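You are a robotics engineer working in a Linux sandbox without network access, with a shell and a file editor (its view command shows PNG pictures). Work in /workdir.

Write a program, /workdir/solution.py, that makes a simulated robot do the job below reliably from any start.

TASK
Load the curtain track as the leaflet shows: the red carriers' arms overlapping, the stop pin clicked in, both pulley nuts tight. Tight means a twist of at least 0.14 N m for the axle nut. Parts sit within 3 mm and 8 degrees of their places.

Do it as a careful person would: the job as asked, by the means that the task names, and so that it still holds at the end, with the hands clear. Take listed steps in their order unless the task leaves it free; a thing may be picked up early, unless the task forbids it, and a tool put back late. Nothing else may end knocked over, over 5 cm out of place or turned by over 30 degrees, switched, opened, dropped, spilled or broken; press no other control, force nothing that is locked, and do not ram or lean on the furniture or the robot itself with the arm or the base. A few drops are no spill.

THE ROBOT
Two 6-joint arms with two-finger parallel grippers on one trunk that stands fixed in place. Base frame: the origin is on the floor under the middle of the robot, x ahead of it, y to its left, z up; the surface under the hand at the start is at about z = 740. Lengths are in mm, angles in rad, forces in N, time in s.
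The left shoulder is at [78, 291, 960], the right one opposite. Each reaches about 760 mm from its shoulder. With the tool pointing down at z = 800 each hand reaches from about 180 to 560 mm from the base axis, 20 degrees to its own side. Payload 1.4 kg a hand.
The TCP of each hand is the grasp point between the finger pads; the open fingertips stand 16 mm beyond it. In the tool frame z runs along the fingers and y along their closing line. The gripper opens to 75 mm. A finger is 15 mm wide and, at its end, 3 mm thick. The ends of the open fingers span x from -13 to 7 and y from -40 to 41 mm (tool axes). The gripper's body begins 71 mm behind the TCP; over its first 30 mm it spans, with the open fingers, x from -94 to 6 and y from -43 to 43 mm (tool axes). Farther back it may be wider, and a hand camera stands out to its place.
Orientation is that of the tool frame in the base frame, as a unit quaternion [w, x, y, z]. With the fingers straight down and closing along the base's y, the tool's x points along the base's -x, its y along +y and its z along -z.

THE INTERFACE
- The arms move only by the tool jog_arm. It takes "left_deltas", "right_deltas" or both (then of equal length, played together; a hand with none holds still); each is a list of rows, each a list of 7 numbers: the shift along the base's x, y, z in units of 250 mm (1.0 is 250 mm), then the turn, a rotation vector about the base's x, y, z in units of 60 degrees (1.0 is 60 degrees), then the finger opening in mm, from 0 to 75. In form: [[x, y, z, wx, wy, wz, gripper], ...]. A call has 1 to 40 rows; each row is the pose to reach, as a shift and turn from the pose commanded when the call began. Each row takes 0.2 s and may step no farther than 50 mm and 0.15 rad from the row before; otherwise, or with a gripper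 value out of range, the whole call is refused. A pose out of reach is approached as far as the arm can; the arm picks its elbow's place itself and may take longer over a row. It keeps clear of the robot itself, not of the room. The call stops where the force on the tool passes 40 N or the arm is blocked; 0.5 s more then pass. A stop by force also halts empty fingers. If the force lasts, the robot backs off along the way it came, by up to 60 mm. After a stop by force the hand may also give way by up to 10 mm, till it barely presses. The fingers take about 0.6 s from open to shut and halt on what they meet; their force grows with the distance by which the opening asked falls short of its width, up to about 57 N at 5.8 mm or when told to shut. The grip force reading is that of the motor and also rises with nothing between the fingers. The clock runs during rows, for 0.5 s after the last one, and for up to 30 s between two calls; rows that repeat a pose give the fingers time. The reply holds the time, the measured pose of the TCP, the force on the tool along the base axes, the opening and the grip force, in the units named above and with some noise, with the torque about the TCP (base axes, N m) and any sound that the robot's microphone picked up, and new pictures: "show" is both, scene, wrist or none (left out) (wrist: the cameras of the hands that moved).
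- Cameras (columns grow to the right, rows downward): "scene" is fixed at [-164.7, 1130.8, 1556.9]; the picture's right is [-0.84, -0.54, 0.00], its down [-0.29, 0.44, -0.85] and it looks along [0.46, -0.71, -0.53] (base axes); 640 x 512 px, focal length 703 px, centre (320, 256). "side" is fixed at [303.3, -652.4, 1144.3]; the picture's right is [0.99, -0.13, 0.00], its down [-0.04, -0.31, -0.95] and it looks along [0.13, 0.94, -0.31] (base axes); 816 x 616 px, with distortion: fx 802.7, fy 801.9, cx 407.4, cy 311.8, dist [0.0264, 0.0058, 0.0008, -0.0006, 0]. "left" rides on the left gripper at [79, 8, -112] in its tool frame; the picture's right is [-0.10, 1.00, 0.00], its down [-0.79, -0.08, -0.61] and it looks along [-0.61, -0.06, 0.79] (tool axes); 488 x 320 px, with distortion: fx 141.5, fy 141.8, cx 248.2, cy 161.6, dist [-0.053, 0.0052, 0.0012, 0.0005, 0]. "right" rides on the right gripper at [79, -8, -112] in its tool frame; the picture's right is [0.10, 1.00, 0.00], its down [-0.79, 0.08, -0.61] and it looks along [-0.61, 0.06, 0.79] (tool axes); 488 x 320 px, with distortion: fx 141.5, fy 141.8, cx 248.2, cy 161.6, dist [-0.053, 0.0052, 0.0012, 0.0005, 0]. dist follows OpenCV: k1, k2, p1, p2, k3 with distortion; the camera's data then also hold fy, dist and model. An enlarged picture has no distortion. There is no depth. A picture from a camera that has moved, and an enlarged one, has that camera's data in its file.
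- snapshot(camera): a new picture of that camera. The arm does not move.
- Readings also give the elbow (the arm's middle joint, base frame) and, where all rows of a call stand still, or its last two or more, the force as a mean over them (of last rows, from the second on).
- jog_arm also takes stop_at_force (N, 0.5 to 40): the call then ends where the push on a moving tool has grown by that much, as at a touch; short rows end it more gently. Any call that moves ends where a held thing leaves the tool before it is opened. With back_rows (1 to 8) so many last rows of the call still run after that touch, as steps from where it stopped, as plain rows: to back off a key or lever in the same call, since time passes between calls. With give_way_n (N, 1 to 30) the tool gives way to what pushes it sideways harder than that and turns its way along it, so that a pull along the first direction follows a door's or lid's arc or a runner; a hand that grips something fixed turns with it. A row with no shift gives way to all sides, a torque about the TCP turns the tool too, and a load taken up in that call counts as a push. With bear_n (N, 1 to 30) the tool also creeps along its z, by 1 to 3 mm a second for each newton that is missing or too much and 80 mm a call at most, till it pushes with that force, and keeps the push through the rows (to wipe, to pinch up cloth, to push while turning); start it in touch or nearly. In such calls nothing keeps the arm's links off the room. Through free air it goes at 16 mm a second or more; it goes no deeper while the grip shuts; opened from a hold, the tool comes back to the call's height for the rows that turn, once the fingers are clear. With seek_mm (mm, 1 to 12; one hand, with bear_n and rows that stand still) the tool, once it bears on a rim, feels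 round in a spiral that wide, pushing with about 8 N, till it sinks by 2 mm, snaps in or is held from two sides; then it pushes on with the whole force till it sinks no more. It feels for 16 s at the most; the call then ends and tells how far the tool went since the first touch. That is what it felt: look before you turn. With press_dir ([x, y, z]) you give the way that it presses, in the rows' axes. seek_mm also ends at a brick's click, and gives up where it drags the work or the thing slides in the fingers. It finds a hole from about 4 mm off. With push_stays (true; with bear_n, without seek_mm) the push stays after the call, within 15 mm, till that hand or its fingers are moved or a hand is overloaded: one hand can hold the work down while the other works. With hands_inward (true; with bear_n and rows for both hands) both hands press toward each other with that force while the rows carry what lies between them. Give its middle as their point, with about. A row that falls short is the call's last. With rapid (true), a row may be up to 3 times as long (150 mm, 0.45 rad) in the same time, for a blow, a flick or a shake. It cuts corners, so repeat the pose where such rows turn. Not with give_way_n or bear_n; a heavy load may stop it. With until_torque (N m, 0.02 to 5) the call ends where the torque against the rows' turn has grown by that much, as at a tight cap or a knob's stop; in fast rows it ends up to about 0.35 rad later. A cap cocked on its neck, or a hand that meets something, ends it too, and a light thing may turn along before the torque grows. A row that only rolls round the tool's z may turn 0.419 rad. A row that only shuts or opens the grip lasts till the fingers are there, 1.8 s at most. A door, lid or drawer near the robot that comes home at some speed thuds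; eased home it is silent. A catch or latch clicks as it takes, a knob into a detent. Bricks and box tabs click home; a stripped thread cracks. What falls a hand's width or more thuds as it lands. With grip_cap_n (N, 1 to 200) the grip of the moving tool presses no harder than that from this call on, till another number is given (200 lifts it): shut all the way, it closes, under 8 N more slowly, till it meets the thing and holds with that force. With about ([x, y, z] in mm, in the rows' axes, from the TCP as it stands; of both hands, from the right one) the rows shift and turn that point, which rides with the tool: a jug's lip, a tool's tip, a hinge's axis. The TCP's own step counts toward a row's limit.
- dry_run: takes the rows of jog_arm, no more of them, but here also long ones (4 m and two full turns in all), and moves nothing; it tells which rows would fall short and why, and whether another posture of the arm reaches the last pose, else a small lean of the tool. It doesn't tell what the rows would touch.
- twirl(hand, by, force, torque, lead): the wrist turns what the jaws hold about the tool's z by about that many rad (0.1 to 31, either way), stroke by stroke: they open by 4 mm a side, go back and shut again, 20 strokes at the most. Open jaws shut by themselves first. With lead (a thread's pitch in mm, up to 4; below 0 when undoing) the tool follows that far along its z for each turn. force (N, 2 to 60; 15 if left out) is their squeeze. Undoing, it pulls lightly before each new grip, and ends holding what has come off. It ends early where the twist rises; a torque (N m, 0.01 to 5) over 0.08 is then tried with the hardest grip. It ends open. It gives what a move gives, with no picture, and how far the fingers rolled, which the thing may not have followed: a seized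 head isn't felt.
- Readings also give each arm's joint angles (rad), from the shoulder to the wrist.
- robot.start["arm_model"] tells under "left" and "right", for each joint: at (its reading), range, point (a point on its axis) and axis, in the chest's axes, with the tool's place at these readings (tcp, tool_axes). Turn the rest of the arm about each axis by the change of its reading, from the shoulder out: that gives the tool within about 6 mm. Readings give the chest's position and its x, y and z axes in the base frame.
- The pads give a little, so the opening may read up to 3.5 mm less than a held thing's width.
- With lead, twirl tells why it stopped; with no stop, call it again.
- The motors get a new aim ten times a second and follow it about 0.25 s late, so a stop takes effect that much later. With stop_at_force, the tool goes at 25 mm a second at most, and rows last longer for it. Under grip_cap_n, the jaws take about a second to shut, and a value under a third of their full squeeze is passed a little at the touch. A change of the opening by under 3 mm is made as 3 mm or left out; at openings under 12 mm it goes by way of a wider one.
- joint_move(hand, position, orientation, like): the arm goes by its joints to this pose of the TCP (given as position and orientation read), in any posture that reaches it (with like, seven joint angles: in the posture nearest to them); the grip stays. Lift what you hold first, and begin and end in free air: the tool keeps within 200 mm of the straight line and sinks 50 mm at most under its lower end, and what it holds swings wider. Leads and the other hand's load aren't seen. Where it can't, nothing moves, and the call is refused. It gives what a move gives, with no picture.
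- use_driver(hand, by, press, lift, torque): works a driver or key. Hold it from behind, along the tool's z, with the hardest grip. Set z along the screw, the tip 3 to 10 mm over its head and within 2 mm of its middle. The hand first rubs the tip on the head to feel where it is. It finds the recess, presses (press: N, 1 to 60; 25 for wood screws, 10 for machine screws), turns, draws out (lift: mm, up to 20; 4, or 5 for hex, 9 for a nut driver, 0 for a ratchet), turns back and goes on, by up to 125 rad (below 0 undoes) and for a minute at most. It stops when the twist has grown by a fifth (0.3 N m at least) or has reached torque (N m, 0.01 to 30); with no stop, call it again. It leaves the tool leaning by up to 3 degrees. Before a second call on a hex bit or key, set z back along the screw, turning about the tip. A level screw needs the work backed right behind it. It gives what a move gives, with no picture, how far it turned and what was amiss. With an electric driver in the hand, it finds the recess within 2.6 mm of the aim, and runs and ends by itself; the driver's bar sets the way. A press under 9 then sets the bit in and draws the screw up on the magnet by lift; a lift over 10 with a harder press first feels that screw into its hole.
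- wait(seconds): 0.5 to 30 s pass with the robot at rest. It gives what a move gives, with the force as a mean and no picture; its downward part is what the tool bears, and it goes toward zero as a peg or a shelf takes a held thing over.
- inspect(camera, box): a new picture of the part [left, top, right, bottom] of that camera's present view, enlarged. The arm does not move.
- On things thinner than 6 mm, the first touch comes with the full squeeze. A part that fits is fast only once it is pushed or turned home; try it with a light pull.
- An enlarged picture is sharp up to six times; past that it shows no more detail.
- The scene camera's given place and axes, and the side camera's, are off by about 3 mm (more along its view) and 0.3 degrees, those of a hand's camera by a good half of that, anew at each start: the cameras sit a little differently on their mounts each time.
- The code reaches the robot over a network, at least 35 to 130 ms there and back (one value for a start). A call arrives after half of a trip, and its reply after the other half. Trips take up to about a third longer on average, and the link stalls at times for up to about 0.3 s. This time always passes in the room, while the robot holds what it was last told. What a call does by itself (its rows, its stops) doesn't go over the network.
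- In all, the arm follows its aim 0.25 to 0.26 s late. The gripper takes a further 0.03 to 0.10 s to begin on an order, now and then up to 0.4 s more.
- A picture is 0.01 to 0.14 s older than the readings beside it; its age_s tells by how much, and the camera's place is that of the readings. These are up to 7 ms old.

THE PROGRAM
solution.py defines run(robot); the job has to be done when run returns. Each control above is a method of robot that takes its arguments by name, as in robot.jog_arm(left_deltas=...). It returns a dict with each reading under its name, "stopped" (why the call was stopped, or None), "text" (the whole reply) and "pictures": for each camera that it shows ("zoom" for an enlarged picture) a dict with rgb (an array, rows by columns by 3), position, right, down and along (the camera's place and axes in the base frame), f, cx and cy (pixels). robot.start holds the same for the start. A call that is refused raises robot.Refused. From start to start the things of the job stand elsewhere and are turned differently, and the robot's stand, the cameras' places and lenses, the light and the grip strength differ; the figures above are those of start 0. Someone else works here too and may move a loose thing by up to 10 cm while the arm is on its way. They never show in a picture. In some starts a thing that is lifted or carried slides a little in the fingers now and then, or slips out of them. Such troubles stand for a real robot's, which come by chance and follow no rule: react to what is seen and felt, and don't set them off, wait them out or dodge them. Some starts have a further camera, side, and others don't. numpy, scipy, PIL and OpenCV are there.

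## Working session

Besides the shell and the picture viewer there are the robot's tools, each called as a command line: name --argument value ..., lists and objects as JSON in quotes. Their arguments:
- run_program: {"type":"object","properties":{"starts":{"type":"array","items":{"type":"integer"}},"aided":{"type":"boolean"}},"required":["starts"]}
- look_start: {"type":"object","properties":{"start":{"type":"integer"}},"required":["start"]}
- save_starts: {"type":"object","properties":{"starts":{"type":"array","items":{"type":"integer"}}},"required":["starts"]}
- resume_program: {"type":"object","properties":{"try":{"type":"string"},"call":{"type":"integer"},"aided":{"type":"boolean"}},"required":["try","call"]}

Start 0 reads:
time: 0.0
left_position: [299.5, 145.8, 984.3]
left_orientation: [0.001, 0.002, 1.0, -0.007]
left_contact_force: [-0.2, -0.2, -0.3]
left_wrist_torque: [-0.02, 0.01, -0.02]
left_opening: 75.0
left_finger_force: 0.0
left_joint angles: [0.494, 0.185, 0.0, 1.604, 1.344, 1.56, 0.49]
left_elbow: [119.9, 267.0, 1218.9]
right_position: [316.3, -105.8, 983.8]
right_orientation: [0.001, -0.002, 1.0, 0.002]
right_contact_force: [0.0, 0.7, 0.5]
right_wrist_torque: [0.03, 0.02, -0.01]
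right_opening: 75.0
right_finger_force: 0.0
right_joint angles: [0.572, 0.328, 0.0, 1.426, 1.382, 1.569, 0.571]
right_elbow: [147.9, -243.0, 1209.9]
chest position: [-0.0, 0.2, 960.0]
chest axes: [[1.0, 0.0, 0.0], [0.0, 1.0, 0.0], [0.0, 0.0, 1.0]]
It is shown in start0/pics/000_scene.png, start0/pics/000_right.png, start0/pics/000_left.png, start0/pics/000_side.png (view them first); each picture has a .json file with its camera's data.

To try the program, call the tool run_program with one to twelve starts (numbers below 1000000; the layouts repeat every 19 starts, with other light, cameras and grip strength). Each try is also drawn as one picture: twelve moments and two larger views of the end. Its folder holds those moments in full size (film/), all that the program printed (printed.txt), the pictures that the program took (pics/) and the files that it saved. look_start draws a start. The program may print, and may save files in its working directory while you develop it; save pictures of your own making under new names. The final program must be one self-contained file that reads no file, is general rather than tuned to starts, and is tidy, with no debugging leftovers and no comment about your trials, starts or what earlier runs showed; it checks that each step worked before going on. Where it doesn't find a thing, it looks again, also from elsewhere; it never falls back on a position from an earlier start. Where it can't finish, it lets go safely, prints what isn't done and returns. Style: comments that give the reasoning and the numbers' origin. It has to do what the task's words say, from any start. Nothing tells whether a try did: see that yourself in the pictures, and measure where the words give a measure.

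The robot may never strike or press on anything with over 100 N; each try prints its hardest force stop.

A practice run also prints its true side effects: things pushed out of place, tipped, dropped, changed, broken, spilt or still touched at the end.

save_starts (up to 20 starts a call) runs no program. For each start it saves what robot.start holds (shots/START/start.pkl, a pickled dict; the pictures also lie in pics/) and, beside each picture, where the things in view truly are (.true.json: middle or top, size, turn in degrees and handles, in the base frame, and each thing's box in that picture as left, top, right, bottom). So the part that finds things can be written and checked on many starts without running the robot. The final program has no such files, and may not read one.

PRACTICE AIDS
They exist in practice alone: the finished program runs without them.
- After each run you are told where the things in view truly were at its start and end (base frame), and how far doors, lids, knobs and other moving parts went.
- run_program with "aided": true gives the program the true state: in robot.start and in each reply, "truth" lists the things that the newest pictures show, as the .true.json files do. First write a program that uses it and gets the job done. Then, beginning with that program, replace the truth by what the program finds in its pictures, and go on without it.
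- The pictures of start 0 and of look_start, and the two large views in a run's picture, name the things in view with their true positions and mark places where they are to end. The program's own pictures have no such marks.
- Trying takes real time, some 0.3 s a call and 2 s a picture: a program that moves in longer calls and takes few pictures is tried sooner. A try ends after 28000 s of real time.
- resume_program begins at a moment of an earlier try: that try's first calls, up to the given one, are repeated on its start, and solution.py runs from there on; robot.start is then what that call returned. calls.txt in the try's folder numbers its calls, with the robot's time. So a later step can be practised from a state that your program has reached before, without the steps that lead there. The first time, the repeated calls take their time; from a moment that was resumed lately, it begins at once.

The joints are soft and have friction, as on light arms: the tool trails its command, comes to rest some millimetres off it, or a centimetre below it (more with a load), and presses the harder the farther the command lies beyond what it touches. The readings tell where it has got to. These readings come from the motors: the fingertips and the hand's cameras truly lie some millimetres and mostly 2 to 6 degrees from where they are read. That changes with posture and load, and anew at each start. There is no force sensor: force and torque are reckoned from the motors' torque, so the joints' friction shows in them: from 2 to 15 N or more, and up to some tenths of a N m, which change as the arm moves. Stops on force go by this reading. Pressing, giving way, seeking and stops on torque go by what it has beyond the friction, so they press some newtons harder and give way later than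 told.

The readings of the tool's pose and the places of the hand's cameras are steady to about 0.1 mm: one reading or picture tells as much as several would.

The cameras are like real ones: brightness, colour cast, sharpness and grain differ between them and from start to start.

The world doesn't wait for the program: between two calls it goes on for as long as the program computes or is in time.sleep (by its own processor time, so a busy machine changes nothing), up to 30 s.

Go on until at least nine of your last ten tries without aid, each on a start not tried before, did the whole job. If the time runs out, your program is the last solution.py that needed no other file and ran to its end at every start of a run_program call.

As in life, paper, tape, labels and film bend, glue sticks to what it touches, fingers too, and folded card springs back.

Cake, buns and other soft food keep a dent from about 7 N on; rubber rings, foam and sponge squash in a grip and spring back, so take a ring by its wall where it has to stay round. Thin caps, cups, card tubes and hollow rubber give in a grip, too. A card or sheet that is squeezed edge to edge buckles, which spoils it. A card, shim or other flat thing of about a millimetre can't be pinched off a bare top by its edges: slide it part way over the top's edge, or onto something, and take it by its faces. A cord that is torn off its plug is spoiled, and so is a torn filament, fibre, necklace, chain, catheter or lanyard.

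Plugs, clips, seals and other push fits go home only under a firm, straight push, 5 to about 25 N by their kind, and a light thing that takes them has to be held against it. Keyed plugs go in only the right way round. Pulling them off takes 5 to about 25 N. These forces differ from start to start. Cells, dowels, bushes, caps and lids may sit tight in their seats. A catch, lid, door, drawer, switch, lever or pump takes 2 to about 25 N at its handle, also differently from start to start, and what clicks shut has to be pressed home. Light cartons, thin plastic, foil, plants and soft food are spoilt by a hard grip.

```bash
cd /workdir; ls -laR . | head -50; cat start0/pics/*.json; nproc; free -g; python3 -V
```

```text
.:
total 16
drwxr-xr-x  4 agent agent 4096 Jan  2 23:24 .
drwxr-xr-x 22 root  root  4096 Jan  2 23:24 ..
drwxr-xr-x  2 agent agent 4096 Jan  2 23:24 pics
drwxr-xr-x  3 agent agent 4096 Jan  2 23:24 start0

./pics:
total 8
drwxr-xr-x 2 agent agent 4096 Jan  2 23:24 .
drwxr-xr-x 4 agent agent 4096 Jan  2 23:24 ..

./start0:
total 12
drwxr-xr-x 3 agent agent 4096 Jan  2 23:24 .
drwxr-xr-x 4 agent agent 4096 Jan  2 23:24 ..
drwxr-xr-x 2 agent agent 4096 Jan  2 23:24 pics

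./start0/pics:
total 1660
drwxr-xr-x 2 agent agent   4096 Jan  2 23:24 .
drwxr-xr-x 3 agent agent   4096 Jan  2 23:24 ..
-rw-r--r-- 1 agent agent    274 Jan  1  1970 000_left.json
-rw-r--r-- 1 agent agent 233811 Jan  1  1970 000_left.png
-rw-r--r-- 1 agent agent    273 Jan  1  1970 000_right.json
-rw-r--r-- 1 agent agent 242547 Jan  1  1970 000_right.png
-rw-r--r-- 1 agent agent    199 Jan  1  1970 000_scene.json
-rw-r--r-- 1 agent agent 551067 Jan  1  1970 000_scene.png
-rw-r--r-- 1 agent agent    275 Jan  1  1970 000_side.json
-rw-r--r-- 1 agent agent 635094 Jan  1  1970 000_side.png
{"position": [221.5, 154.6, 1095.9], "right": [0.1012, 0.9948, -0.0127], "down": [0.7859, -0.0721, 0.6142], "along": [0.6101, -0.0722, -0.7891], "f": 141.5, "cx": 248.2, "cy": 161.6, "fy": 141.8, "dist": [-0.053, 0.0052, 0.0012, 0.0005, 0], "model": "radial", "age_s": 0.02}{"position": [237.3, -114.5, 1096.1], "right": [-0.0992, 0.9951, 0.0043], "down": [0.7854, 0.0757, 0.6143], "along": [0.6109, 0.0643, -0.7891], "f": 141.5, "cx": 248.2, "cy": 161.6, "fy": 141.8, "dist": [-0.053, 0.0052, 0.0012, 0.0005, 0], "model": "radial", "age_s": 0.02}{"position": [-164.7, 1130.8, 1556.9], "right": [-0.8409, -0.5411, 0.0], "down": [-0.2856, 0.4438, -0.8494], "along": [0.4596, -0.7143, -0.5278], "f": 703.4, "cx": 320.0, "cy": 256.0, "age_s": 0.017}{"position": [303.3, -652.4, 1144.3], "right": [0.9912, -0.1322, 0.0], "down": [-0.0408, -0.3056, -0.9513], "along": [0.1258, 0.9429, -0.3083], "f": 802.7, "cx": 407.4, "cy": 311.8, "fy": 801.9, "dist": [0.0264, 0.0058, 0.0008, -0.0006, 0], "model": "radial", "age_s": 0.028}2
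               total        used        free      shared  buff/cache   available
Mem:               3           0           3           0           0           3
Swap:              0           0           0
Python 3.13.15
```

View /workdir/start0/pics/000_scene.png

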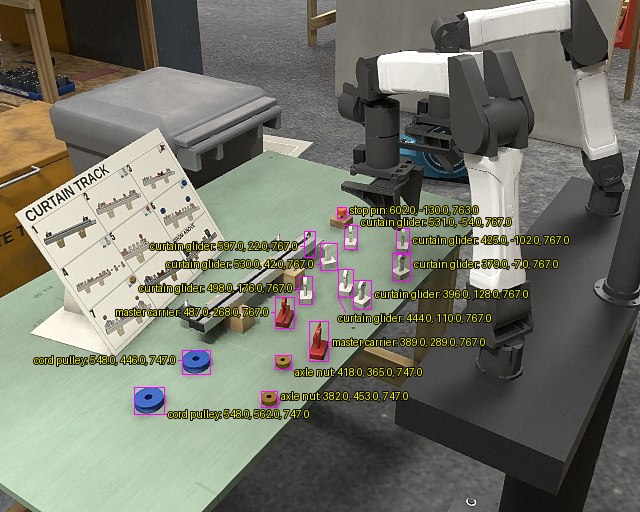

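View /workdir/start0/pics/000_side.png

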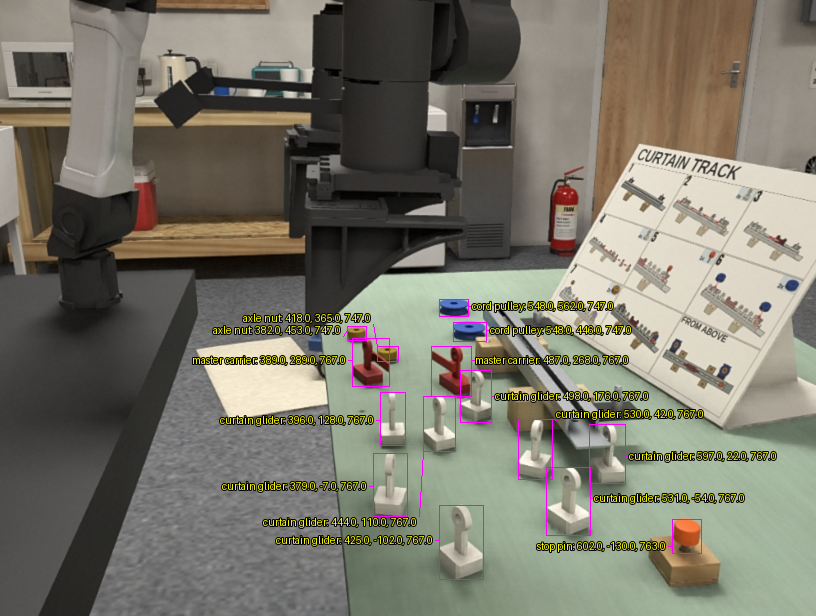

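View /workdir/start0/pics/000_left.png

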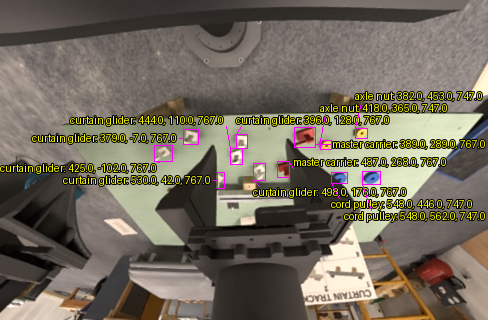

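View /workdir/start0/pics/000_right.png

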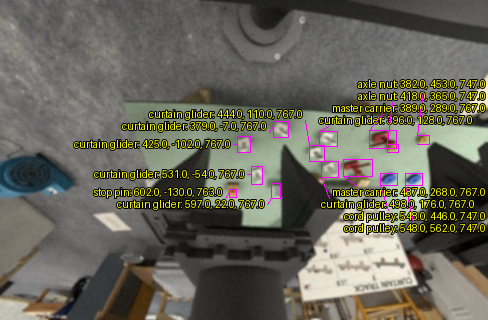

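save_starts --starts '[0,1,2,3,4,5,6,7,8,9,10,11,12,13,14,15,16,17,18]'

```text
shots/0: start.pkl, pics/000_scene.true.json, pics/000_right.true.json, pics/000_left.true.json, pics/000_side.true.json
shots/1: start.pkl, pics/000_scene.true.json, pics/000_right.true.json, pics/000_left.true.json, pics/000_side.true.json
shots/2: start.pkl, pics/000_scene.true.json, pics/000_right.true.json, pics/000_left.true.json, pics/000_side.true.json
shots/3: start.pkl, pics/000_scene.true.json, pics/000_right.true.json, pics/000_left.true.json, pics/000_side.true.json
shots/4: start.pkl, pics/000_scene.true.json, pics/000_right.true.json, pics/000_left.true.json, pics/000_side.true.json
shots/5: start.pkl, pics/000_scene.true.json, pics/000_right.true.json, pics/000_left.true.json, pics/000_side.true.json
shots/6: start.pkl, pics/000_scene.true.json, pics/000_right.true.json, pics/000_left.true.json, pics/000_side.true.json
shots/7: start.pkl, pics/000_scene.true.json, pics/000_right.true.json, pics/000_left.true.json, pics/000_side.true.json
shots/8: start.pkl, pics/000_scene.true.json, pics/000_right.true.json, pics/000_left.true.json, pics/000_side.true.json
shots/9: start.pkl, pics/000_scene.true.json, pics/000_right.true.json, pics/000_left.true.json, pics/000_side.true.json
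shots/10: start.pkl, pics/000_scene.true.json, pics/000_right.true.json, pics/000_left.true.json, pics/000_side.true.json
shots/11: start.pkl, pics/000_scene.true.json, pics/000_right.true.json, pics/000_left.true.json, pics/000_side.true.json
shots/12: start.pkl, pics/000_scene.true.json, pics/000_right.true.json, pics/000_left.true.json, pics/000_side.true.json
shots/13: start.pkl, pics/000_scene.true.json, pics/000_right.true.json, pics/000_left.true.json, pics/000_side.true.json
shots/14: start.pkl, pics/000_scene.true.json, pics/000_right.true.json, pics/000_left.true.json, pics/000_side.true.json
shots/15: start.pkl, pics/000_scene.true.json, pics/000_right.true.json, pics/000_left.true.json, pics/000_side.true.json
shots/16: start.pkl, pics/000_scene.true.json, pics/000_right.true.json, pics/000_left.true.json, pics/000_side.true.json
shots/17: start.pkl, pics/000_scene.true.json, pics/000_right.true.json, pics/000_left.true.json, pics/000_side.true.json
shots/18: start.pkl, pics/000_scene.true.json, pics/000_right.true.json, pics/000_left.true.json, pics/000_side.true.json
```

```bash
cd /workdir; ls shots/0 shots/0/pics; cat shots/0/pics/000_scene.true.json; python3 -c "
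import pickle
d=pickle.load(open('shots/0/start.pkl','rb'))
for k,v in d.items():
    if k=='pictures':
        for c,p in v.items(): print(c,{a:(b if a!='rgb' else b.shape) for a,b in p.items()})
    else: print(k,':',v)
"; pip list 2>/dev/null
```

```text
shots/0:
pics
start.pkl

shots/0/pics:
000_left.json
000_left.png
000_left.true.json
000_right.json
000_right.png
000_right.true.json
000_scene.json
000_scene.png
000_scene.true.json
000_side.json
000_side.png
000_side.true.json
{"time_s": 0.0, "things": [{"name": "curtain glider", "centre": [396.0, 128.0, 767.0], "size": [30.0, 26.0, 54.0], "yaw": -94.0, "tilt": 0, "foot_top_z": [740.0, 794.0], "box": [353, 280, 371, 309]}, {"name": "curtain glider", "centre": [530.0, 42.0, 767.0], "size": [30.0, 26.0, 54.0], "yaw": -124.0, "tilt": 0, "foot_top_z": [740.0, 794.0], "box": [320, 243, 337, 270]}, {"name": "curtain glider", "centre": [379.0, -7.0, 767.0], "size": [30.0, 26.0, 54.0], "yaw": -107.0, "tilt": 0, "foot_top_z": [740.0, 794.0], "box": [392, 253, 410, 280]}, {"name": "curtain glider", "centre": [425.0, -102.0, 767.0], "size": [30.0, 26.0, 54.0], "yaw": -67.0, "tilt": 0, "foot_top_z": [740.0, 794.0], "box": [396, 228, 409, 254]}, {"name": "master carrier", "centre": [389.0, 289.0, 767.0], "size": [68.0, 26.0, 54.0], "yaw": -71.0, "tilt": 0, "foot_top_z": [740.0, 794.0], "box": [309, 321, 328, 361]}, {"name": "master carrier", "centre": [487.0, 268.0, 767.0], "size": [68.0, 26.0, 54.0], "yaw": 110.0, "tilt": 0, "foot_top_z": [740.0, 794.0], "box": [275, 297, 294, 328]}, {"name": "curtain glider", "centre": [498.0, 176.0, 767.0], "size": [30.0, 26.0, 54.0], "yaw": -58.0, "tilt": 0, "foot_top_z": [740.0, 794.0], "box": [299, 276, 312, 304]}, {"name": "curtain glider", "centre": [444.0, 110.0, 767.0], "size": [30.0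, 26.0, 54.0], "yaw": -72.0, "tilt": 0, "foot_top_z": [740.0, 794.0], "box": [338, 269, 353, 297]}, {"name": "curtain glider", "centre": [597.0, 22.0, 767.0], "size": [30.0, 26.0, 54.0], "yaw": -90.0, "tilt": 0, "foot_top_z": [740.0, 794.0], "box": [304, 231, 315, 257]}, {"name": "curtain glider", "centre": [531.0, -54.0, 767.0], "size": [30.0, 26.0, 54.0], "yaw": -66.0, "tilt": 0, "foot_top_z": [740.0, 794.0], "box": [344, 225, 357, 249]}, {"name": "cord pulley", "centre": [548.0, 446.0, 747.0], "size": [47.0, 47.0, 14.0], "yaw": -102.0, "tilt": 0, "foot_top_z": [740.0, 754.0], "box": [182, 350, 210, 374]}, {"name": "cord pulley", "centre": [548.0, 562.0, 747.0], "size": [47.0, 47.0, 14.0], "yaw": -108.0, "tilt": 0, "foot_top_z": [740.0, 754.0], "box": [134, 387, 164, 414]}, {"name": "stop pin", "centre": [602.0, -130.0, 763.0], "size": [20.0, 20.0, 38.0], "yaw": -90.0, "tilt": 0, "foot_top_z": [744.0, 782.0], "box": [337, 207, 346, 218]}, {"name": "axle nut", "centre": [418.0, 365.0, 747.0], "size": [26.0, 26.0, 14.0], "yaw": -178.0, "tilt": 0, "foot_top_z": [740.0, 754.0], "box": [275, 355, 291, 369]}, {"name": "axle nut", "centre": [382.0, 453.0, 747.0], "size": [26.0, 26.0, 14.0], "yaw": -176.0, "tilt": 0, "foot_top_z": [740.0, 754.0], "box": [261, 391, 277, 407]}]}stopped : None
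text : time: 0.0
left_position: [299.5, 145.8, 984.3]
left_orientation: [0.001, 0.002, 1.0, -0.007]
left_contact_force: [-0.2, -0.2, -0.3]
left_wrist_torque: [-0.02, 0.01, -0.02]
left_opening: 75.0
left_finger_force: 0.0
left_joint angles: [0.494, 0.185, 0.0, 1.604, 1.344, 1.56, 0.49]
left_elbow: [119.9, 267.0, 1218.9]
right_position: [316.3, -105.8, 983.8]
right_orientation: [0.001, -0.002, 1.0, 0.002]
right_contact_force: [0.0, 0.7, 0.5]
right_wrist_torque: [0.03, 0.02, -0.01]
right_opening: 75.0
right_finger_force: 0.0
right_joint angles: [0.572, 0.328, 0.0, 1.426, 1.382, 1.569, 0.571]
right_elbow: [147.9, -243.0, 1209.9]
chest position: [-0.0, 0.2, 960.0]
chest axes: [[1.0, 0.0, 0.0], [0.0, 1.0, 0.0], [0.0, 0.0, 1.0]]
time : 0.0
left_position : [299.5, 145.8, 984.3]
left_orientation : [0.001, 0.002, 1.0, -0.007]
left_contact_force : [-0.2, -0.2, -0.3]
left_wrist_torque : [-0.02, 0.01, -0.02]
left_opening : 75.0
left_finger_force : 0.0
left_joint angles : [0.494, 0.185, 0.0, 1.604, 1.344, 1.56, 0.49]
left_elbow : [119.9, 267.0, 1218.9]
right_position : [316.3, -105.8, 983.8]
right_orientation : [0.001, -0.002, 1.0, 0.002]
right_contact_force : [0.0, 0.7, 0.5]
right_wrist_torque : [0.03, 0.02, -0.01]
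right_opening : 75.0
right_finger_force : 0.0
right_joint angles : [0.572, 0.328, 0.0, 1.426, 1.382, 1.569, 0.571]
right_elbow : [147.9, -243.0, 1209.9]
chest position : [-0.0, 0.2, 960.0]
chest axes : [[1.0, 0.0, 0.0], [0.0, 1.0, 0.0], [0.0, 0.0, 1.0]]
scene {'position': array([-164.7, 1130.8, 1556.9]), 'right': array([-0.8409, -0.5411,  0.    ]), 'down': array([-0.2856,  0.4438, -0.8494]), 'along': array([ 0.4596, -0.7143, -0.5278]), 'f': 703.4, 'cx': 320.0, 'cy': 256.0, 'age_s': 0.017, 'rgb': (512, 640, 3)}
right {'position': array([ 237.3, -114.5, 1096.1]), 'right': array([-0.0992,  0.9951,  0.0043]), 'down': array([0.7854, 0.0757, 0.6143]), 'along': array([ 0.6109,  0.0643, -0.7891]), 'f': 141.5, 'cx': 248.2, 'cy': 161.6, 'fy': 141.8, 'dist': array([-0.053 ,  0.0052,  0.0012,  0.0005,  0.    ]), 'model': 'radial', 'age_s': 0.02, 'rgb': (320, 488, 3)}
left {'position': array([ 221.5,  154.6, 1095.9]), 'right': array([ 0.1012,  0.9948, -0.0127]), 'down': array([ 0.7859, -0.0721,  0.6142]), 'along': array([ 0.6101, -0.0722, -0.7891]), 'f': 141.5, 'cx': 248.2, 'cy': 161.6, 'fy': 141.8, 'dist': array([-0.053 ,  0.0052,  0.0012,  0.0005,  0.    ]), 'model': 'radial', 'age_s': 0.02, 'rgb': (320, 488, 3)}
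side {'position': array([ 303.3, -652.4, 1144.3]), 'right': array([ 0.9912, -0.1322,  0.    ]), 'down': array([-0.0408, -0.3056, -0.9513]), 'along': array([ 0.1258,  0.9429, -0.3083]), 'f': 802.7, 'cx': 407.4, 'cy': 311.8, 'fy': 801.9, 'dist': array([ 0.0264,  0.0058,  0.0008, -0.0006,  0.    ]), 'model': 'radial', 'age_s': 0.028, 'rgb': (616, 816, 3)}
arm_model : {'left': {'at': [0.49323, 0.18553, 0.0, 1.60483, 1.34355, 1.55963, 0.49044], 'range': [[-2.58309, 3.01942], [-1.53589, 2.05949], [0.0, 0.0], [0.03491, 3.05433], [-1.53589, 1.53589], [0.03491, 3.10669], [-2.05949, 2.05949]], 'point': [[60.0, 300.0, -40.9], [77.6, 290.5, 0.0], [77.6, 290.5, 0.0], [120.5, 267.5, 259.5], [342.6, 148.1, 264.7], [377.9, 129.1, 191.0], [343.2, 147.3, 155.4]], 'axis': [[0.0, 0.0, -1.0], [0.4734, 0.8808, 0.0], [0.0, 0.0, 0.0], [0.4734, 0.8808, 0.0], [0.4734, 0.8808, 0.0], [0.8808, -0.4734, 0.0078], [-0.0017, 0.0135, 0.9999]], 'slides': [False, False, False, False, False, False, False], 'tcp': [299.4, 145.7, 24.3], 'tool_axes': [[-1.0, 0.0028, -0.0017], [0.0029, 0.9999, -0.0135], [0.0017, -0.0135, -0.9999]]}, 'right': {'at': [0.57299, 0.32777, 0.0, 1.42681, 1.383, 1.56853, 0.5702], 'range': [[-2.58309, 3.01942], [-1.53589, 2.05949], [0.0, 0.0], [0.03491, 3.05433], [-1.53589, 1.53589], [0.03491, 3.10669], [-2.05949, 2.05949]], 'point': [[60.0, -300.0, -40.9], [76.8, -289.1, 0.0], [76.8, -289.1, 0.0], [148.2, -243.1, 250.0], [359.8, -106.6, 264.2], [393.3, -85.0, 190.4], [360.2, -106.3, 154.9]], 'axis': [[0.0, 0.0, 1.0], [-0.5421, 0.8403, 0.0], [0.0, 0.0, 0.0], [-0.5421, 0.8403, 0.0], [-0.5421, 0.8403, 0.0], [-0.8403, -0.5421, -0.0041], [0.0022, 0.0042, -1.0]], 'slides': [False, False, False, False, False, False, False], 'tcp': [316.5, -105.8, 23.8], 'tool_axes': [[-1.0, -0.0027, -0.0022],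 [-0.0028, 1.0, 0.0042], [0.0022, 0.0042, -1.0]]}}
```

```bash
cd /workdir; python3 -c "
from PIL import Image
import numpy as np
for k,rng in enumerate([range(0,6),range(6,12),range(12,18)]):
    W=Image.new('RGB',(640*3,512*2))
    for i,s in enumerate(rng):
        W.paste(Image.open(f'shots/{s}/pics/000_scene.png'),((i%3)*640,(i//3)*512))
    W.save(f'pics/m{k}.png')
"
```

```text
(no output)
```

View /workdir/pics/m0.png

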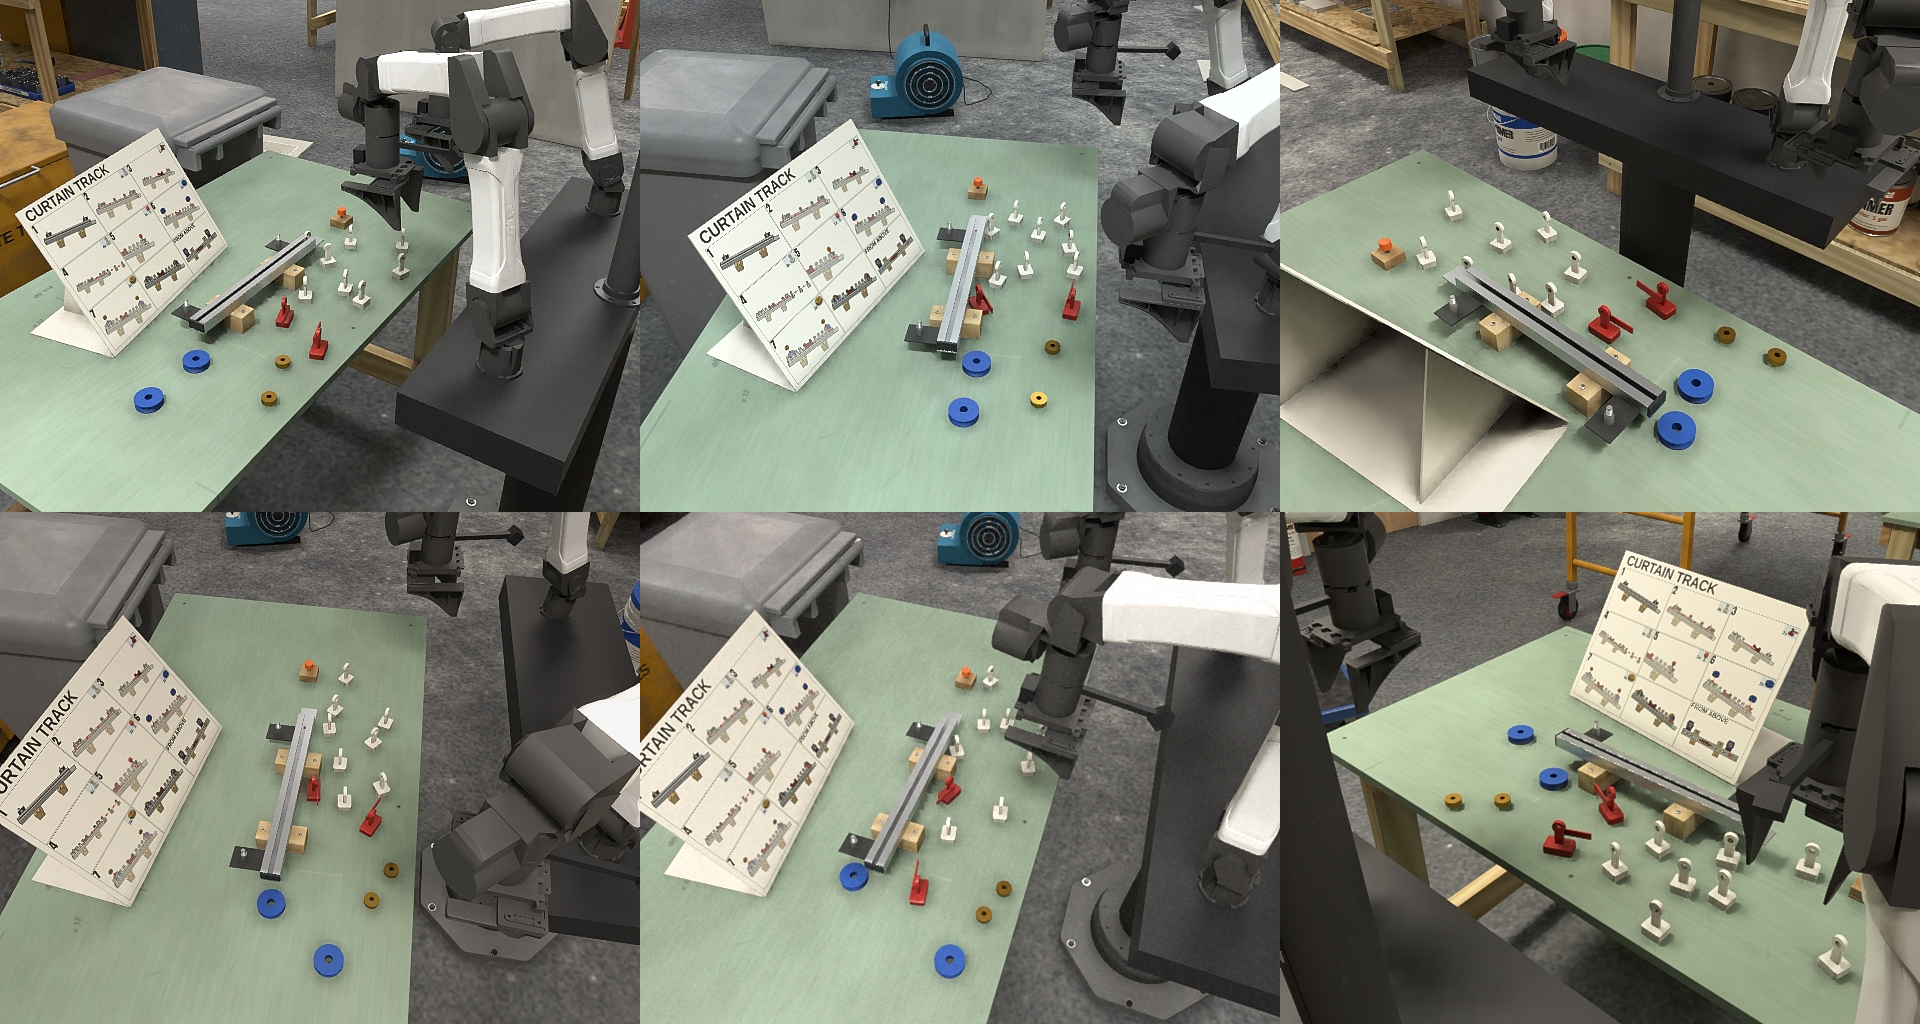

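View /workdir/pics/m1.png

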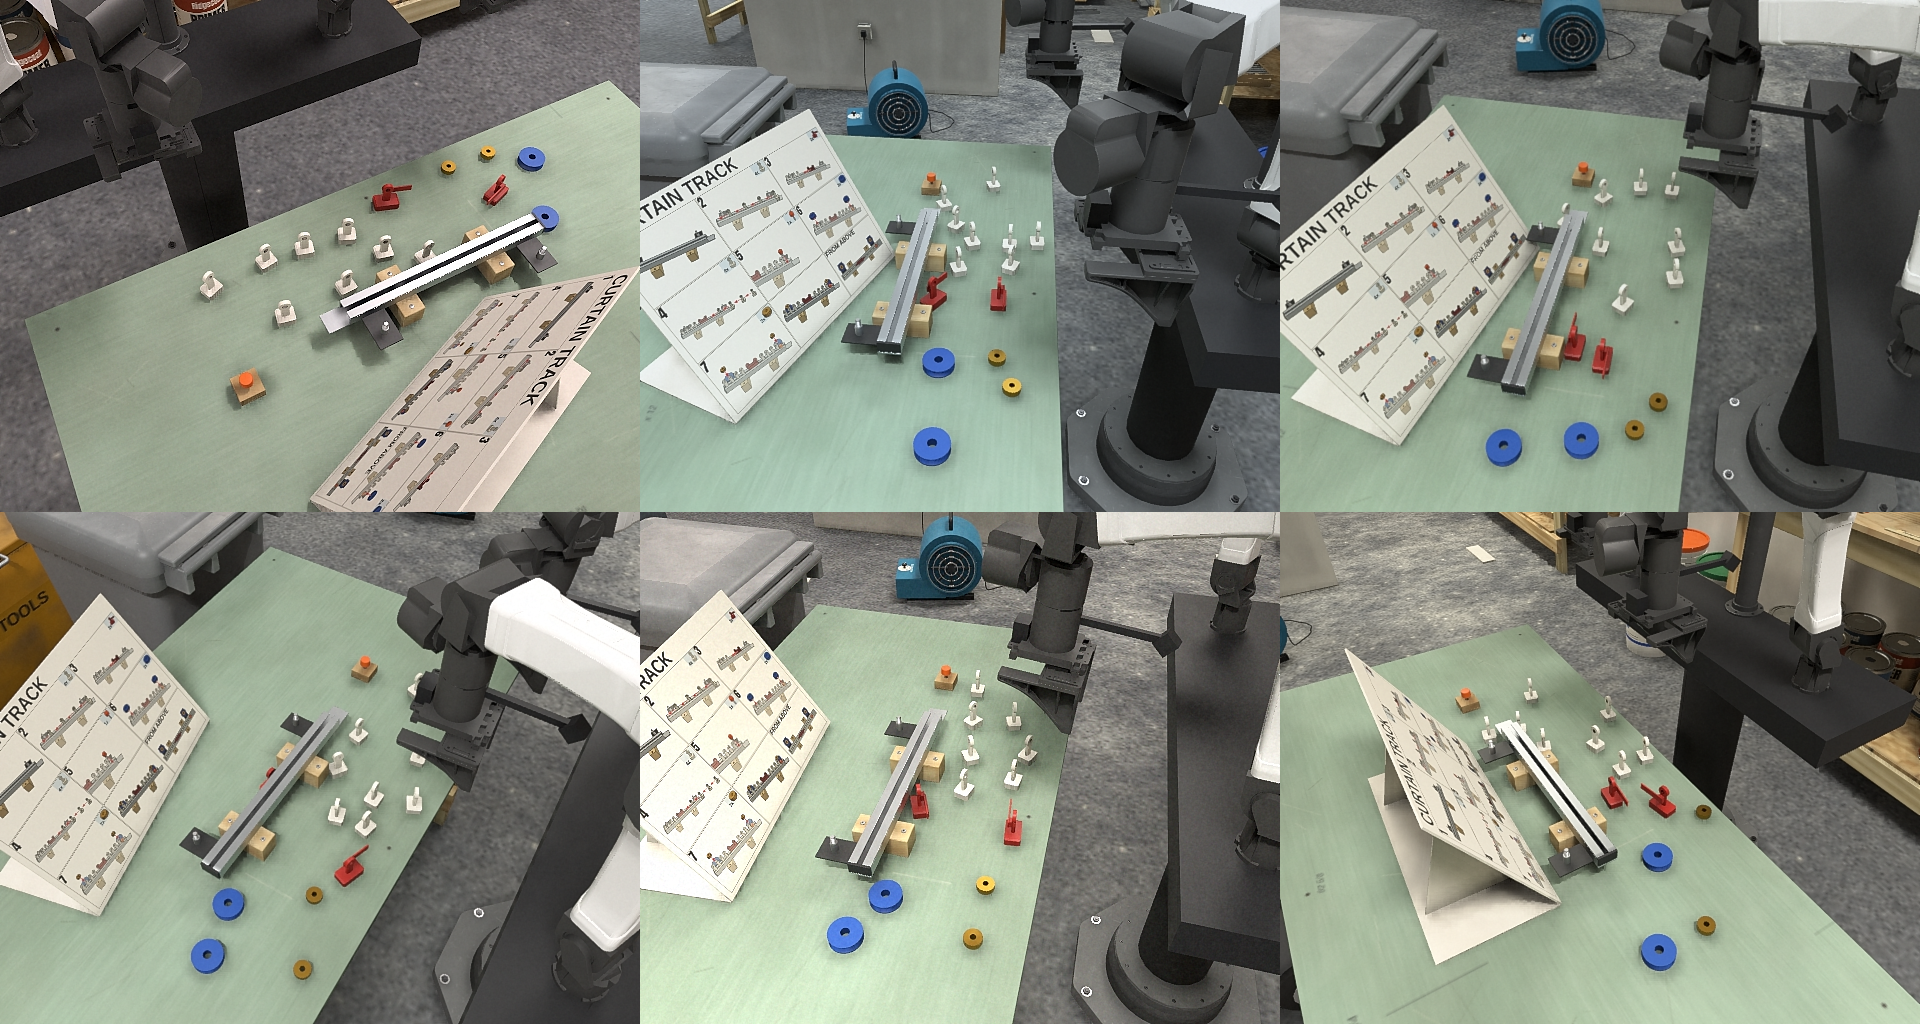

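```bash
cd /workdir; cat > lay.py <<'E'
import pickle,json,glob,sys
for s in range(19):
    d=pickle.load(open(f'shots/{s}/start.pkl','rb'))
    T={}
    for f in glob.glob(f'shots/{s}/pics/*.true.json'):
        for t in json.load(open(f))['things']:
            T[(t['name'],tuple(t.get('centre',t.get('top',[]))))]=t
    print('==',s,list(d['pictures']),d['pictures']['scene']['position'],d['pictures']['scene']['f'],d['pictures']['scene']['rgb'].shape,d['pictures'].get('side',{}).get('position'),d['pictures'].get('side',{}).get('f'),d['pictures']['left']['f'],d['pictures']['left']['rgb'].shape,d['left_position'],d['right_position'],d['chest position'])
    from collections import defaultdict
    g=defaultdict(list)
    for (n,c),t in sorted(T.items()): g[n].append(f"({c[0]:.0f},{c[1]:.0f},{t['yaw']:.0f})");g[n+'_size']=t['size']+t['foot_top_z']
    for n in g:
        if not n.endswith('_size'): print('  ',n,g[n+'_size'],' '.join(g[n]))
E
python3 lay.py
cat > solution.py <<'E'
import numpy as np
def run(robot):
    print(robot.start.get('truth'))
    print([a for a in dir(robot) if not a.startswith('_')])
    robot.inspect(camera='scene', box=[280,30,540,280])
    for b in ([320,55,410,135],[385,70,475,150],[440,85,530,165],[300,110,390,190],[360,125,450,205],[420,145,510,225],[285,150,375,230],[335,165,425,245],[390,185,480,265]):
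        r=robot.inspect(camera='scene', box=b)
    print({k:v for k,v in r['pictures']['zoom'].items() if k!='rgb'}, r['pictures']['zoom']['rgb'].shape, r['text'])
E
```

```text
== 0 ['scene', 'right', 'left', 'side'] [-164.7 1130.8 1556.9] 703.4 (512, 640, 3) [ 303.3 -652.4 1144.3] 802.7 141.5 (320, 488, 3) [299.5, 145.8, 984.3] [316.3, -105.8, 983.8] [-0.0, 0.2, 960.0]
   axle nut [26.0, 26.0, 14.0, 740.0, 754.0] (382,453,-176) (418,365,-178)
   cord pulley [47.0, 47.0, 14.0, 740.0, 754.0] (548,446,-102) (548,562,-108)
   curtain glider [30.0, 26.0, 54.0, 740.0, 794.0] (379,-7,-107) (396,128,-94) (425,-102,-67) (444,110,-72) (498,176,-58) (530,42,-124) (531,-54,-66) (597,22,-90)
   master carrier [68.0, 26.0, 54.0, 740.0, 794.0] (389,289,-71) (487,268,110)
   stop pin [20.0, 20.0, 38.0, 744.0, 782.0] (602,-130,-90)
== 1 ['scene', 'right', 'left', 'side'] [ 423.8 1214.7 1611. ] 703.4 (512, 640, 3) [-222.5 -294.5 1123.9] 825.9 141.5 (320, 488, 3) [245.5, 483.3, 983.1] [317.7, -105.2, 984.2] [-0.0, -0.1, 959.9]
   axle nut [26.0, 26.0, 14.0, 740.0, 754.0] (406,340,-171) (421,460,167)
   cord pulley [47.0, 47.0, 14.0, 740.0, 754.0] (529,397,-100) (534,502,-73)
   curtain glider [30.0, 26.0, 54.0, 740.0, 794.0] (375,124,-105) (389,55,-76) (408,-43,-120) (453,18,-102) (471,139,-72) (506,-35,-103) (520,177,-106) (552,21,-123)
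   master carrier [68.0, 26.0, 54.0, 740.0, 794.0] (375,223,-99) (540,262,119)
   stop pin [20.0, 20.0, 38.0, 744.0, 782.0] (602,-130,-90)
== 2 ['scene', 'right', 'left', 'side'] [ 970.8  646.1 1399.9] 603.7 (512, 640, 3) [ 297.3 -685.9 1107.7] 813.3 141.5 (320, 488, 3) [255.0, 473.5, 982.4] [263.9, -72.4, 983.7] [0.1, 0.2, 959.9]
   axle nut [26.0, 26.0, 14.0, 740.0, 754.0] (375,471,-161) (385,395,164)
   cord pulley [47.0, 47.0, 14.0, 740.0, 754.0] (491,412,-68) (565,433,-79)
   curtain glider [30.0, 26.0, 54.0, 740.0, 794.0] (381,26,-104) (429,137,-82) (448,-150,-112) (456,-12,-84) (508,161,-95) (532,101,-109) (549,18,-79) (564,-76,-109)
   master carrier [68.0, 26.0, 54.0, 740.0, 794.0] (396,274,-98) (493,265,90)
   stop pin [20.0, 20.0, 38.0, 744.0, 782.0] (602,-130,-90)
== 3 ['scene', 'right', 'left', 'side'] [ 442.1  757.7 1581.7] 513.5 (512, 640, 3) [ 335.1 1031.1 1057.6] 756.1 141.5 (320, 488, 3) [243.9, 485.6, 1008.8] [311.3, -127.0, 984.4] [0.1, 0.1, 960.0]
   axle nut [26.0, 26.0, 14.0, 740.0, 754.0] (376,344,-156) (405,405,-153)
   cord pulley [47.0, 47.0, 14.0, 740.0, 754.0] (463,514,-84) (572,436,-96)
   curtain glider [30.0, 26.0, 54.0, 740.0, 794.0] (408,171,-58) (412,0,-106) (433,58,-128) (475,214,-82) (495,124,-88) (514,-125,-118) (525,-22,-119) (531,34,-77)
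   master carrier [68.0, 26.0, 54.0, 740.0, 794.0] (415,245,-115) (536,208,98)
   stop pin [20.0, 20.0, 38.0, 744.0, 782.0] (602,-130,-90)
== 4 ['scene', 'right', 'left', 'side'] [ 303.4  752.5 1545.2] 514.8 (512, 640, 3) [-420.6  961.1 1135.4] 825.9 141.5 (320, 488, 3) [314.9, 230.8, 983.8] [315.8, -107.6, 984.3] [-0.2, -0.1, 960.2]
   axle nut [26.0, 26.0, 14.0, 740.0, 754.0] (368,352,179) (385,408,177)
   cord pulley [47.0, 47.0, 14.0, 740.0, 754.0] (412,496,-53) (617,415,-94)
   curtain glider [30.0, 26.0, 54.0, 740.0, 794.0] (393,-4,-117) (397,81,-70) (418,207,-78) (470,-22,-85) (493,281,-78) (518,-4,-74) (546,-144,-112) (547,88,-58)
   master carrier [68.0, 26.0, 54.0, 740.0, 794.0] (503,393,-78) (528,204,69)
   stop pin [20.0, 20.0, 38.0, 744.0, 782.0] (602,-130,-90)
== 5 ['scene', 'right', 'left', 'side'] [-146.4 -272.9 1410.1] 685.3 (512, 640, 3) [  82.   985.5 1110. ] 740.3 141.5 (320, 488, 3) [250.2, 480.8, 982.2] [314.9, -109.0, 983.9] [-0.1, -0.1, 960.1]
   axle nut [26.0, 26.0, 14.0, 740.0, 754.0] (371,454,148) (421,394,-155)
   cord pulley [47.0, 47.0, 14.0, 740.0, 754.0] (518,374,-110) (581,515,-72)
   curtain glider [30.0, 26.0, 54.0, 740.0, 794.0] (362,53,-93) (413,160,-104) (449,69,-78) (454,-145,-110) (463,17,-95) (490,142,-101) (535,50,-73) (588,-47,-79)
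   master carrier [68.0, 26.0, 54.0, 740.0, 794.0] (405,241,-66) (516,256,63)
   stop pin [20.0, 20.0, 38.0, 744.0, 782.0] (602,-130,-90)
== 6 ['scene', 'right', 'left', 'side'] [ 949.4 -192.4 1639.2] 632.5 (512, 640, 3) [ 594.3 -733.  1076. ] 673.9 141.5 (320, 488, 3) [248.2, 482.2, 981.5] [305.3, -132.1, 983.8] [-0.0, 0.0, 960.0]
   axle nut [26.0, 26.0, 14.0, 740.0, 754.0] (384,368,174) (387,454,151)
   cord pulley [47.0, 47.0, 14.0, 740.0, 754.0] (436,518,-67) (556,454,-54)
   curtain glider [30.0, 26.0, 54.0, 740.0, 794.0] (415,-14,-81) (421,-115,-68) (422,53,-105) (430,130,-113) (489,168,-104) (518,81,-88) (522,-30,-102) (530,226,-87)
   master carrier [68.0, 26.0, 54.0, 740.0, 794.0] (402,238,72) (476,401,-71)
   stop pin [20.0, 20.0, 38.0, 744.0, 782.0] (602,-130,-90)
== 7 ['scene', 'right', 'left', 'side'] [ 413.2  952.9 1359.5] 558.1 (512, 640, 3) [-101.2 1248.  1194.8] 825.9 141.5 (320, 488, 3) [255.3, 472.8, 982.9] [315.1, -110.2, 984.1] [0.1, -0.0, 960.0]
   axle nut [26.0, 26.0, 14.0, 740.0, 754.0] (400,424,171) (424,370,-152)
   cord pulley [47.0, 47.0, 14.0, 740.0, 754.0] (497,530,-73) (510,388,-82)
   curtain glider [30.0, 26.0, 54.0, 740.0, 794.0] (367,59,-86) (414,141,-109) (419,74,-91) (466,-156,-72) (491,74,-66) (508,158,-67) (528,19,-118) (564,-60,-60)
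   master carrier [68.0, 26.0, 54.0, 740.0, 794.0] (430,247,92) (533,238,-122)
   stop pin [20.0, 20.0, 38.0, 744.0, 782.0] (602,-130,-90)
== 8 ['scene', 'right', 'left', 'side'] [ 366.6  819.9 1497.7] 589.7 (512, 640, 3) [-146.5 1216.6 1123.3] 825.9 141.5 (320, 488, 3) [304.1, 133.8, 984.1] [296.7, -151.8, 984.0] [0.0, -0.0, 960.0]
   axle nut [26.0, 26.0, 14.0, 740.0, 754.0] (379,361,-163) (404,412,155)
   cord pulley [47.0, 47.0, 14.0, 740.0, 754.0] (474,440,-103) (574,472,-77)
   curtain glider [30.0, 26.0, 54.0, 740.0, 794.0] (384,116,-73) (390,39,-66) (417,-122,-91) (461,191,-115) (481,-120,-78) (524,66,-92) (548,-72,-122) (602,13,-111)
   master carrier [68.0, 26.0, 54.0, 740.0, 794.0] (472,316,92) (519,278,-90)
   stop pin [20.0, 20.0, 38.0, 744.0, 782.0] (602,-130,-90)
== 9 ['scene', 'right', 'left', 'side'] [ 218.2  667.3 1622.9] 594.7 (512, 640, 3) [ 251.6 -953.6 1411.6] 825.9 141.5 (320, 488, 3) [285.2, 172.8, 1006.1] [266.9, -63.9, 983.5] [-0.2, -0.2, 959.9]
   axle nut [26.0, 26.0, 14.0, 740.0, 754.0] (383,451,-173) (429,344,-176)
   cord pulley [47.0, 47.0, 14.0, 740.0, 754.0] (513,506,-96) (536,425,-83)
   curtain glider [30.0, 26.0, 54.0, 740.0, 794.0] (371,110,-63) (409,13,-81) (420,194,-102) (436,135,-91) (474,198,-73) (486,-136,-109) (523,113,-125) (528,26,-100)
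   master carrier [68.0, 26.0, 54.0, 740.0, 794.0] (398,269,-110) (605,215,83)
   stop pin [20.0, 20.0, 38.0, 744.0, 782.0] (602,-130,-90)
== 10 ['scene', 'right', 'left', 'side'] [ 309.8  866.3 1447.4] 586.5 (512, 640, 3) [-289.6 1496.4 1513.3] 825.9 141.5 (320, 488, 3) [325.1, 225.5, 983.7] [276.0, -441.6, 979.8] [-0.1, 0.1, 960.0]
   axle nut [26.0, 26.0, 14.0, 740.0, 754.0] (404,449,-173) (407,361,-162)
   cord pulley [47.0, 47.0, 14.0, 740.0, 754.0] (540,413,-90) (571,485,-68)
   curtain glider [30.0, 26.0, 54.0, 740.0, 794.0] (372,-88,-106) (396,64,-112) (409,134,-95) (438,-25,-72) (485,178,-105) (496,91,-58) (514,-10,-121) (530,-115,-86)
   master carrier [68.0, 26.0, 54.0, 740.0, 794.0] (389,238,-84) (542,242,114)
   stop pin [20.0, 20.0, 38.0, 744.0, 782.0] (602,-130,-90)
== 11 ['scene', 'right', 'left', 'side'] [ 843.3  832.1 1441.9] 534.3 (512, 640, 3) [ 217.8 1062.2 1260.6] 776.9 141.5 (320, 488, 3) [330.6, 214.1, 983.9] [259.5, -80.8, 1004.3] [0.1, -0.2, 960.0]
   axle nut [26.0, 26.0, 14.0, 740.0, 754.0] (366,382,-175) (503,556,-146)
   cord pulley [47.0, 47.0, 14.0, 740.0, 754.0] (490,420,-68) (583,554,-114)
   curtain glider [30.0, 26.0, 54.0, 740.0, 794.0] (363,61,-95) (371,209,-103) (431,220,-95) (435,131,-78) (474,-81,-103) (526,86,-109) (544,12,-111) (604,-4,-102)
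   curtain track leaflet [420.0, 193.0, 265.0, 740.0, 1005.0] (753,203,-91)
   master carrier [68.0, 26.0, 54.0, 740.0, 794.0] (420,321,-79) (484,280,83)
   stop pin [20.0, 20.0, 38.0, 744.0, 782.0] (602,-130,-90)
== 12 ['scene', 'right', 'left', 'side'] [1099.   569.8 1466.4] 655.2 (512, 640, 3) [  153.8 -1014.1  1211.8] 825.9 141.5 (320, 488, 3) [250.3, 481.1, 982.2] [263.4, -87.9, 1032.8] [-0.1, -0.0, 960.0]
   axle nut [26.0, 26.0, 14.0, 740.0, 754.0] (374,372,-180) (400,464,-171)
   cord pulley [47.0, 47.0, 14.0, 740.0, 754.0] (499,522,-62) (554,444,-76)
   curtain glider [30.0, 26.0, 54.0, 740.0, 794.0] (376,124,-80) (424,2,-112) (426,176,-114) (438,-145,-82) (450,251,-73) (476,80,-116) (524,-118,-58) (532,28,-87)
   master carrier [68.0, 26.0, 54.0, 740.0, 794.0] (393,294,-102) (530,206,72)
   stop pin [20.0, 20.0, 38.0, 744.0, 782.0] (602,-130,-90)
== 13 ['scene', 'right', 'left', 'side'] [ 324.7 -513.2 1492.6] 657.6 (512, 640, 3) [ 945.3  853.1 1298.3] 687.4 141.5 (320, 488, 3) [244.4, 487.7, 983.5] [251.8, -101.3, 1015.7] [0.1, 0.1, 960.1]
   axle nut [26.0, 26.0, 14.0, 740.0, 754.0] (387,516,-171) (413,396,152)
   cord pulley [47.0, 47.0, 14.0, 740.0, 754.0] (522,412,-122) (593,538,-114)
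   curtain glider [30.0, 26.0, 54.0, 740.0, 794.0] (384,162,-110) (401,1,-85) (416,55,-105) (429,276,-69) (467,150,-81) (482,21,-55) (519,-112,-81) (533,-60,-61)
   master carrier [68.0, 26.0, 54.0, 740.0, 794.0] (373,317,-105) (523,245,102)
   stop pin [20.0, 20.0, 38.0, 744.0, 782.0] (602,-130,-90)
== 14 ['scene', 'right', 'left', 'side'] [ 121.2 1388.2 1970.5] 703.4 (512, 640, 3) [ 285.2  928.2 1315.7] 756.4 141.5 (320, 488, 3) [319.6, 227.8, 1005.3] [282.5, -434.3, 983.9] [-0.1, -0.3, 960.1]
   axle nut [26.0, 26.0, 14.0, 740.0, 754.0] (399,345,-160) (412,416,169)
   cord pulley [47.0, 47.0, 14.0, 740.0, 754.0] (513,380,-117) (595,479,-103)
   curtain glider [30.0, 26.0, 54.0, 740.0, 794.0] (422,-25,-113) (431,135,-117) (436,205,-89) (442,47,-92) (466,263,-65) (502,69,-106) (517,-123,-79) (535,-36,-123)
   master carrier [68.0, 26.0, 54.0, 740.0, 794.0] (390,276,-64) (532,205,61)
   stop pin [20.0, 20.0, 38.0, 744.0, 782.0] (602,-130,-90)
== 15 ['scene', 'right', 'left', 'side'] [ 951.   218.8 1601.7] 636.7 (512, 640, 3) [-342.6 1120.7 1158.8] 825.9 141.5 (320, 488, 3) [249.3, 479.9, 982.8] [255.9, -93.2, 1028.4] [0.0, -0.1, 960.1]
   axle nut [26.0, 26.0, 14.0, 740.0, 754.0] (371,337,-146) (404,536,-163)
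   cord pulley [47.0, 47.0, 14.0, 740.0, 754.0] (505,504,-59) (518,385,-98)
   curtain glider [30.0, 26.0, 54.0, 740.0, 794.0] (372,78,-96) (377,166,-65) (399,-4,-79) (432,141,-118) (456,-10,-68) (491,50,-80) (516,-127,-77) (557,-53,-107)
   master carrier [68.0, 26.0, 54.0, 740.0, 794.0] (413,257,-89) (531,227,88)
   stop pin [20.0, 20.0, 38.0, 744.0, 782.0] (602,-130,-90)
== 16 ['scene', 'right', 'left', 'side'] [ 566.3  732.7 1542.3] 561.7 (512, 640, 3) [ 548.3 1304.8 1254.7] 825.9 141.5 (320, 488, 3) [250.8, 475.4, 1018.9] [265.5, -67.4, 1017.6] [-0.1, -0.0, 960.0]
   axle nut [26.0, 26.0, 14.0, 740.0, 754.0] (370,454,-170) (426,433,-165)
   cord pulley [47.0, 47.0, 14.0, 740.0, 754.0] (400,359,-95) (523,413,-73)
   curtain glider [30.0, 26.0, 54.0, 740.0, 794.0] (363,-95,-96) (379,46,-121) (436,149,-115) (483,87,-110) (516,30,-85) (521,-134,-122) (521,222,-112) (571,-72,-81)
   master carrier [68.0, 26.0, 54.0, 740.0, 794.0] (383,257,-108) (457,244,101)
   stop pin [20.0, 20.0, 38.0, 744.0, 782.0] (602,-130,-90)
== 17 ['scene', 'right', 'left', 'side'] [ -73.4 -410.9 1666.7] 551.6 (512, 640, 3) [ 144.6  985.3 1271.8] 706.5 141.5 (320, 488, 3) [351.0, 239.2, 984.0] [285.5, -431.7, 980.4] [-0.0, -0.2, 960.0]
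   axle nut [26.0, 26.0, 14.0, 740.0, 754.0] (372,464,175) (388,532,-170)
   cord pulley [47.0, 47.0, 14.0, 740.0, 754.0] (451,562,-56) (483,448,-52)
   curtain glider [30.0, 26.0, 54.0, 740.0, 794.0] (380,208,-71) (388,31,-110) (402,105,-95) (406,-82,-84) (455,179,-95) (469,-45,-78) (525,153,-97) (572,0,-109)
   curtain track leaflet [420.0, 193.0, 265.0, 740.0, 1005.0] (751,212,-101)
   master carrier [68.0, 26.0, 54.0, 740.0, 794.0] (394,285,-93) (482,286,115)
   stop pin [20.0, 20.0, 38.0, 744.0, 782.0] (602,-80,-90)
== 18 ['scene', 'right', 'left', 'side'] [ 324.3 -570.2 1381.8] 650.9 (512, 640, 3) [ -41.8  877.2 1117.9] 744.3 141.5 (320, 488, 3) [327.4, 225.7, 984.3] [269.9, -65.0, 989.0] [0.0, 0.1, 960.1]
   axle nut [26.0, 26.0, 14.0, 740.0, 754.0] (374,353,-157) (416,408,-179)
   cord pulley [47.0, 47.0, 14.0, 740.0, 754.0] (485,383,-90) (606,534,-59)
   curtain glider [30.0, 26.0, 54.0, 740.0, 794.0] (382,165,-97) (405,87,-93) (450,50,-95) (460,131,-125) (506,207,-89) (518,-118,-94) (522,-28,-110) (528,53,-86)
   master carrier [68.0, 26.0, 54.0, 740.0, 794.0] (366,257,-93) (476,278,67)
   stop pin [20.0, 20.0, 38.0, 744.0, 782.0] (602,-130,-90)
```

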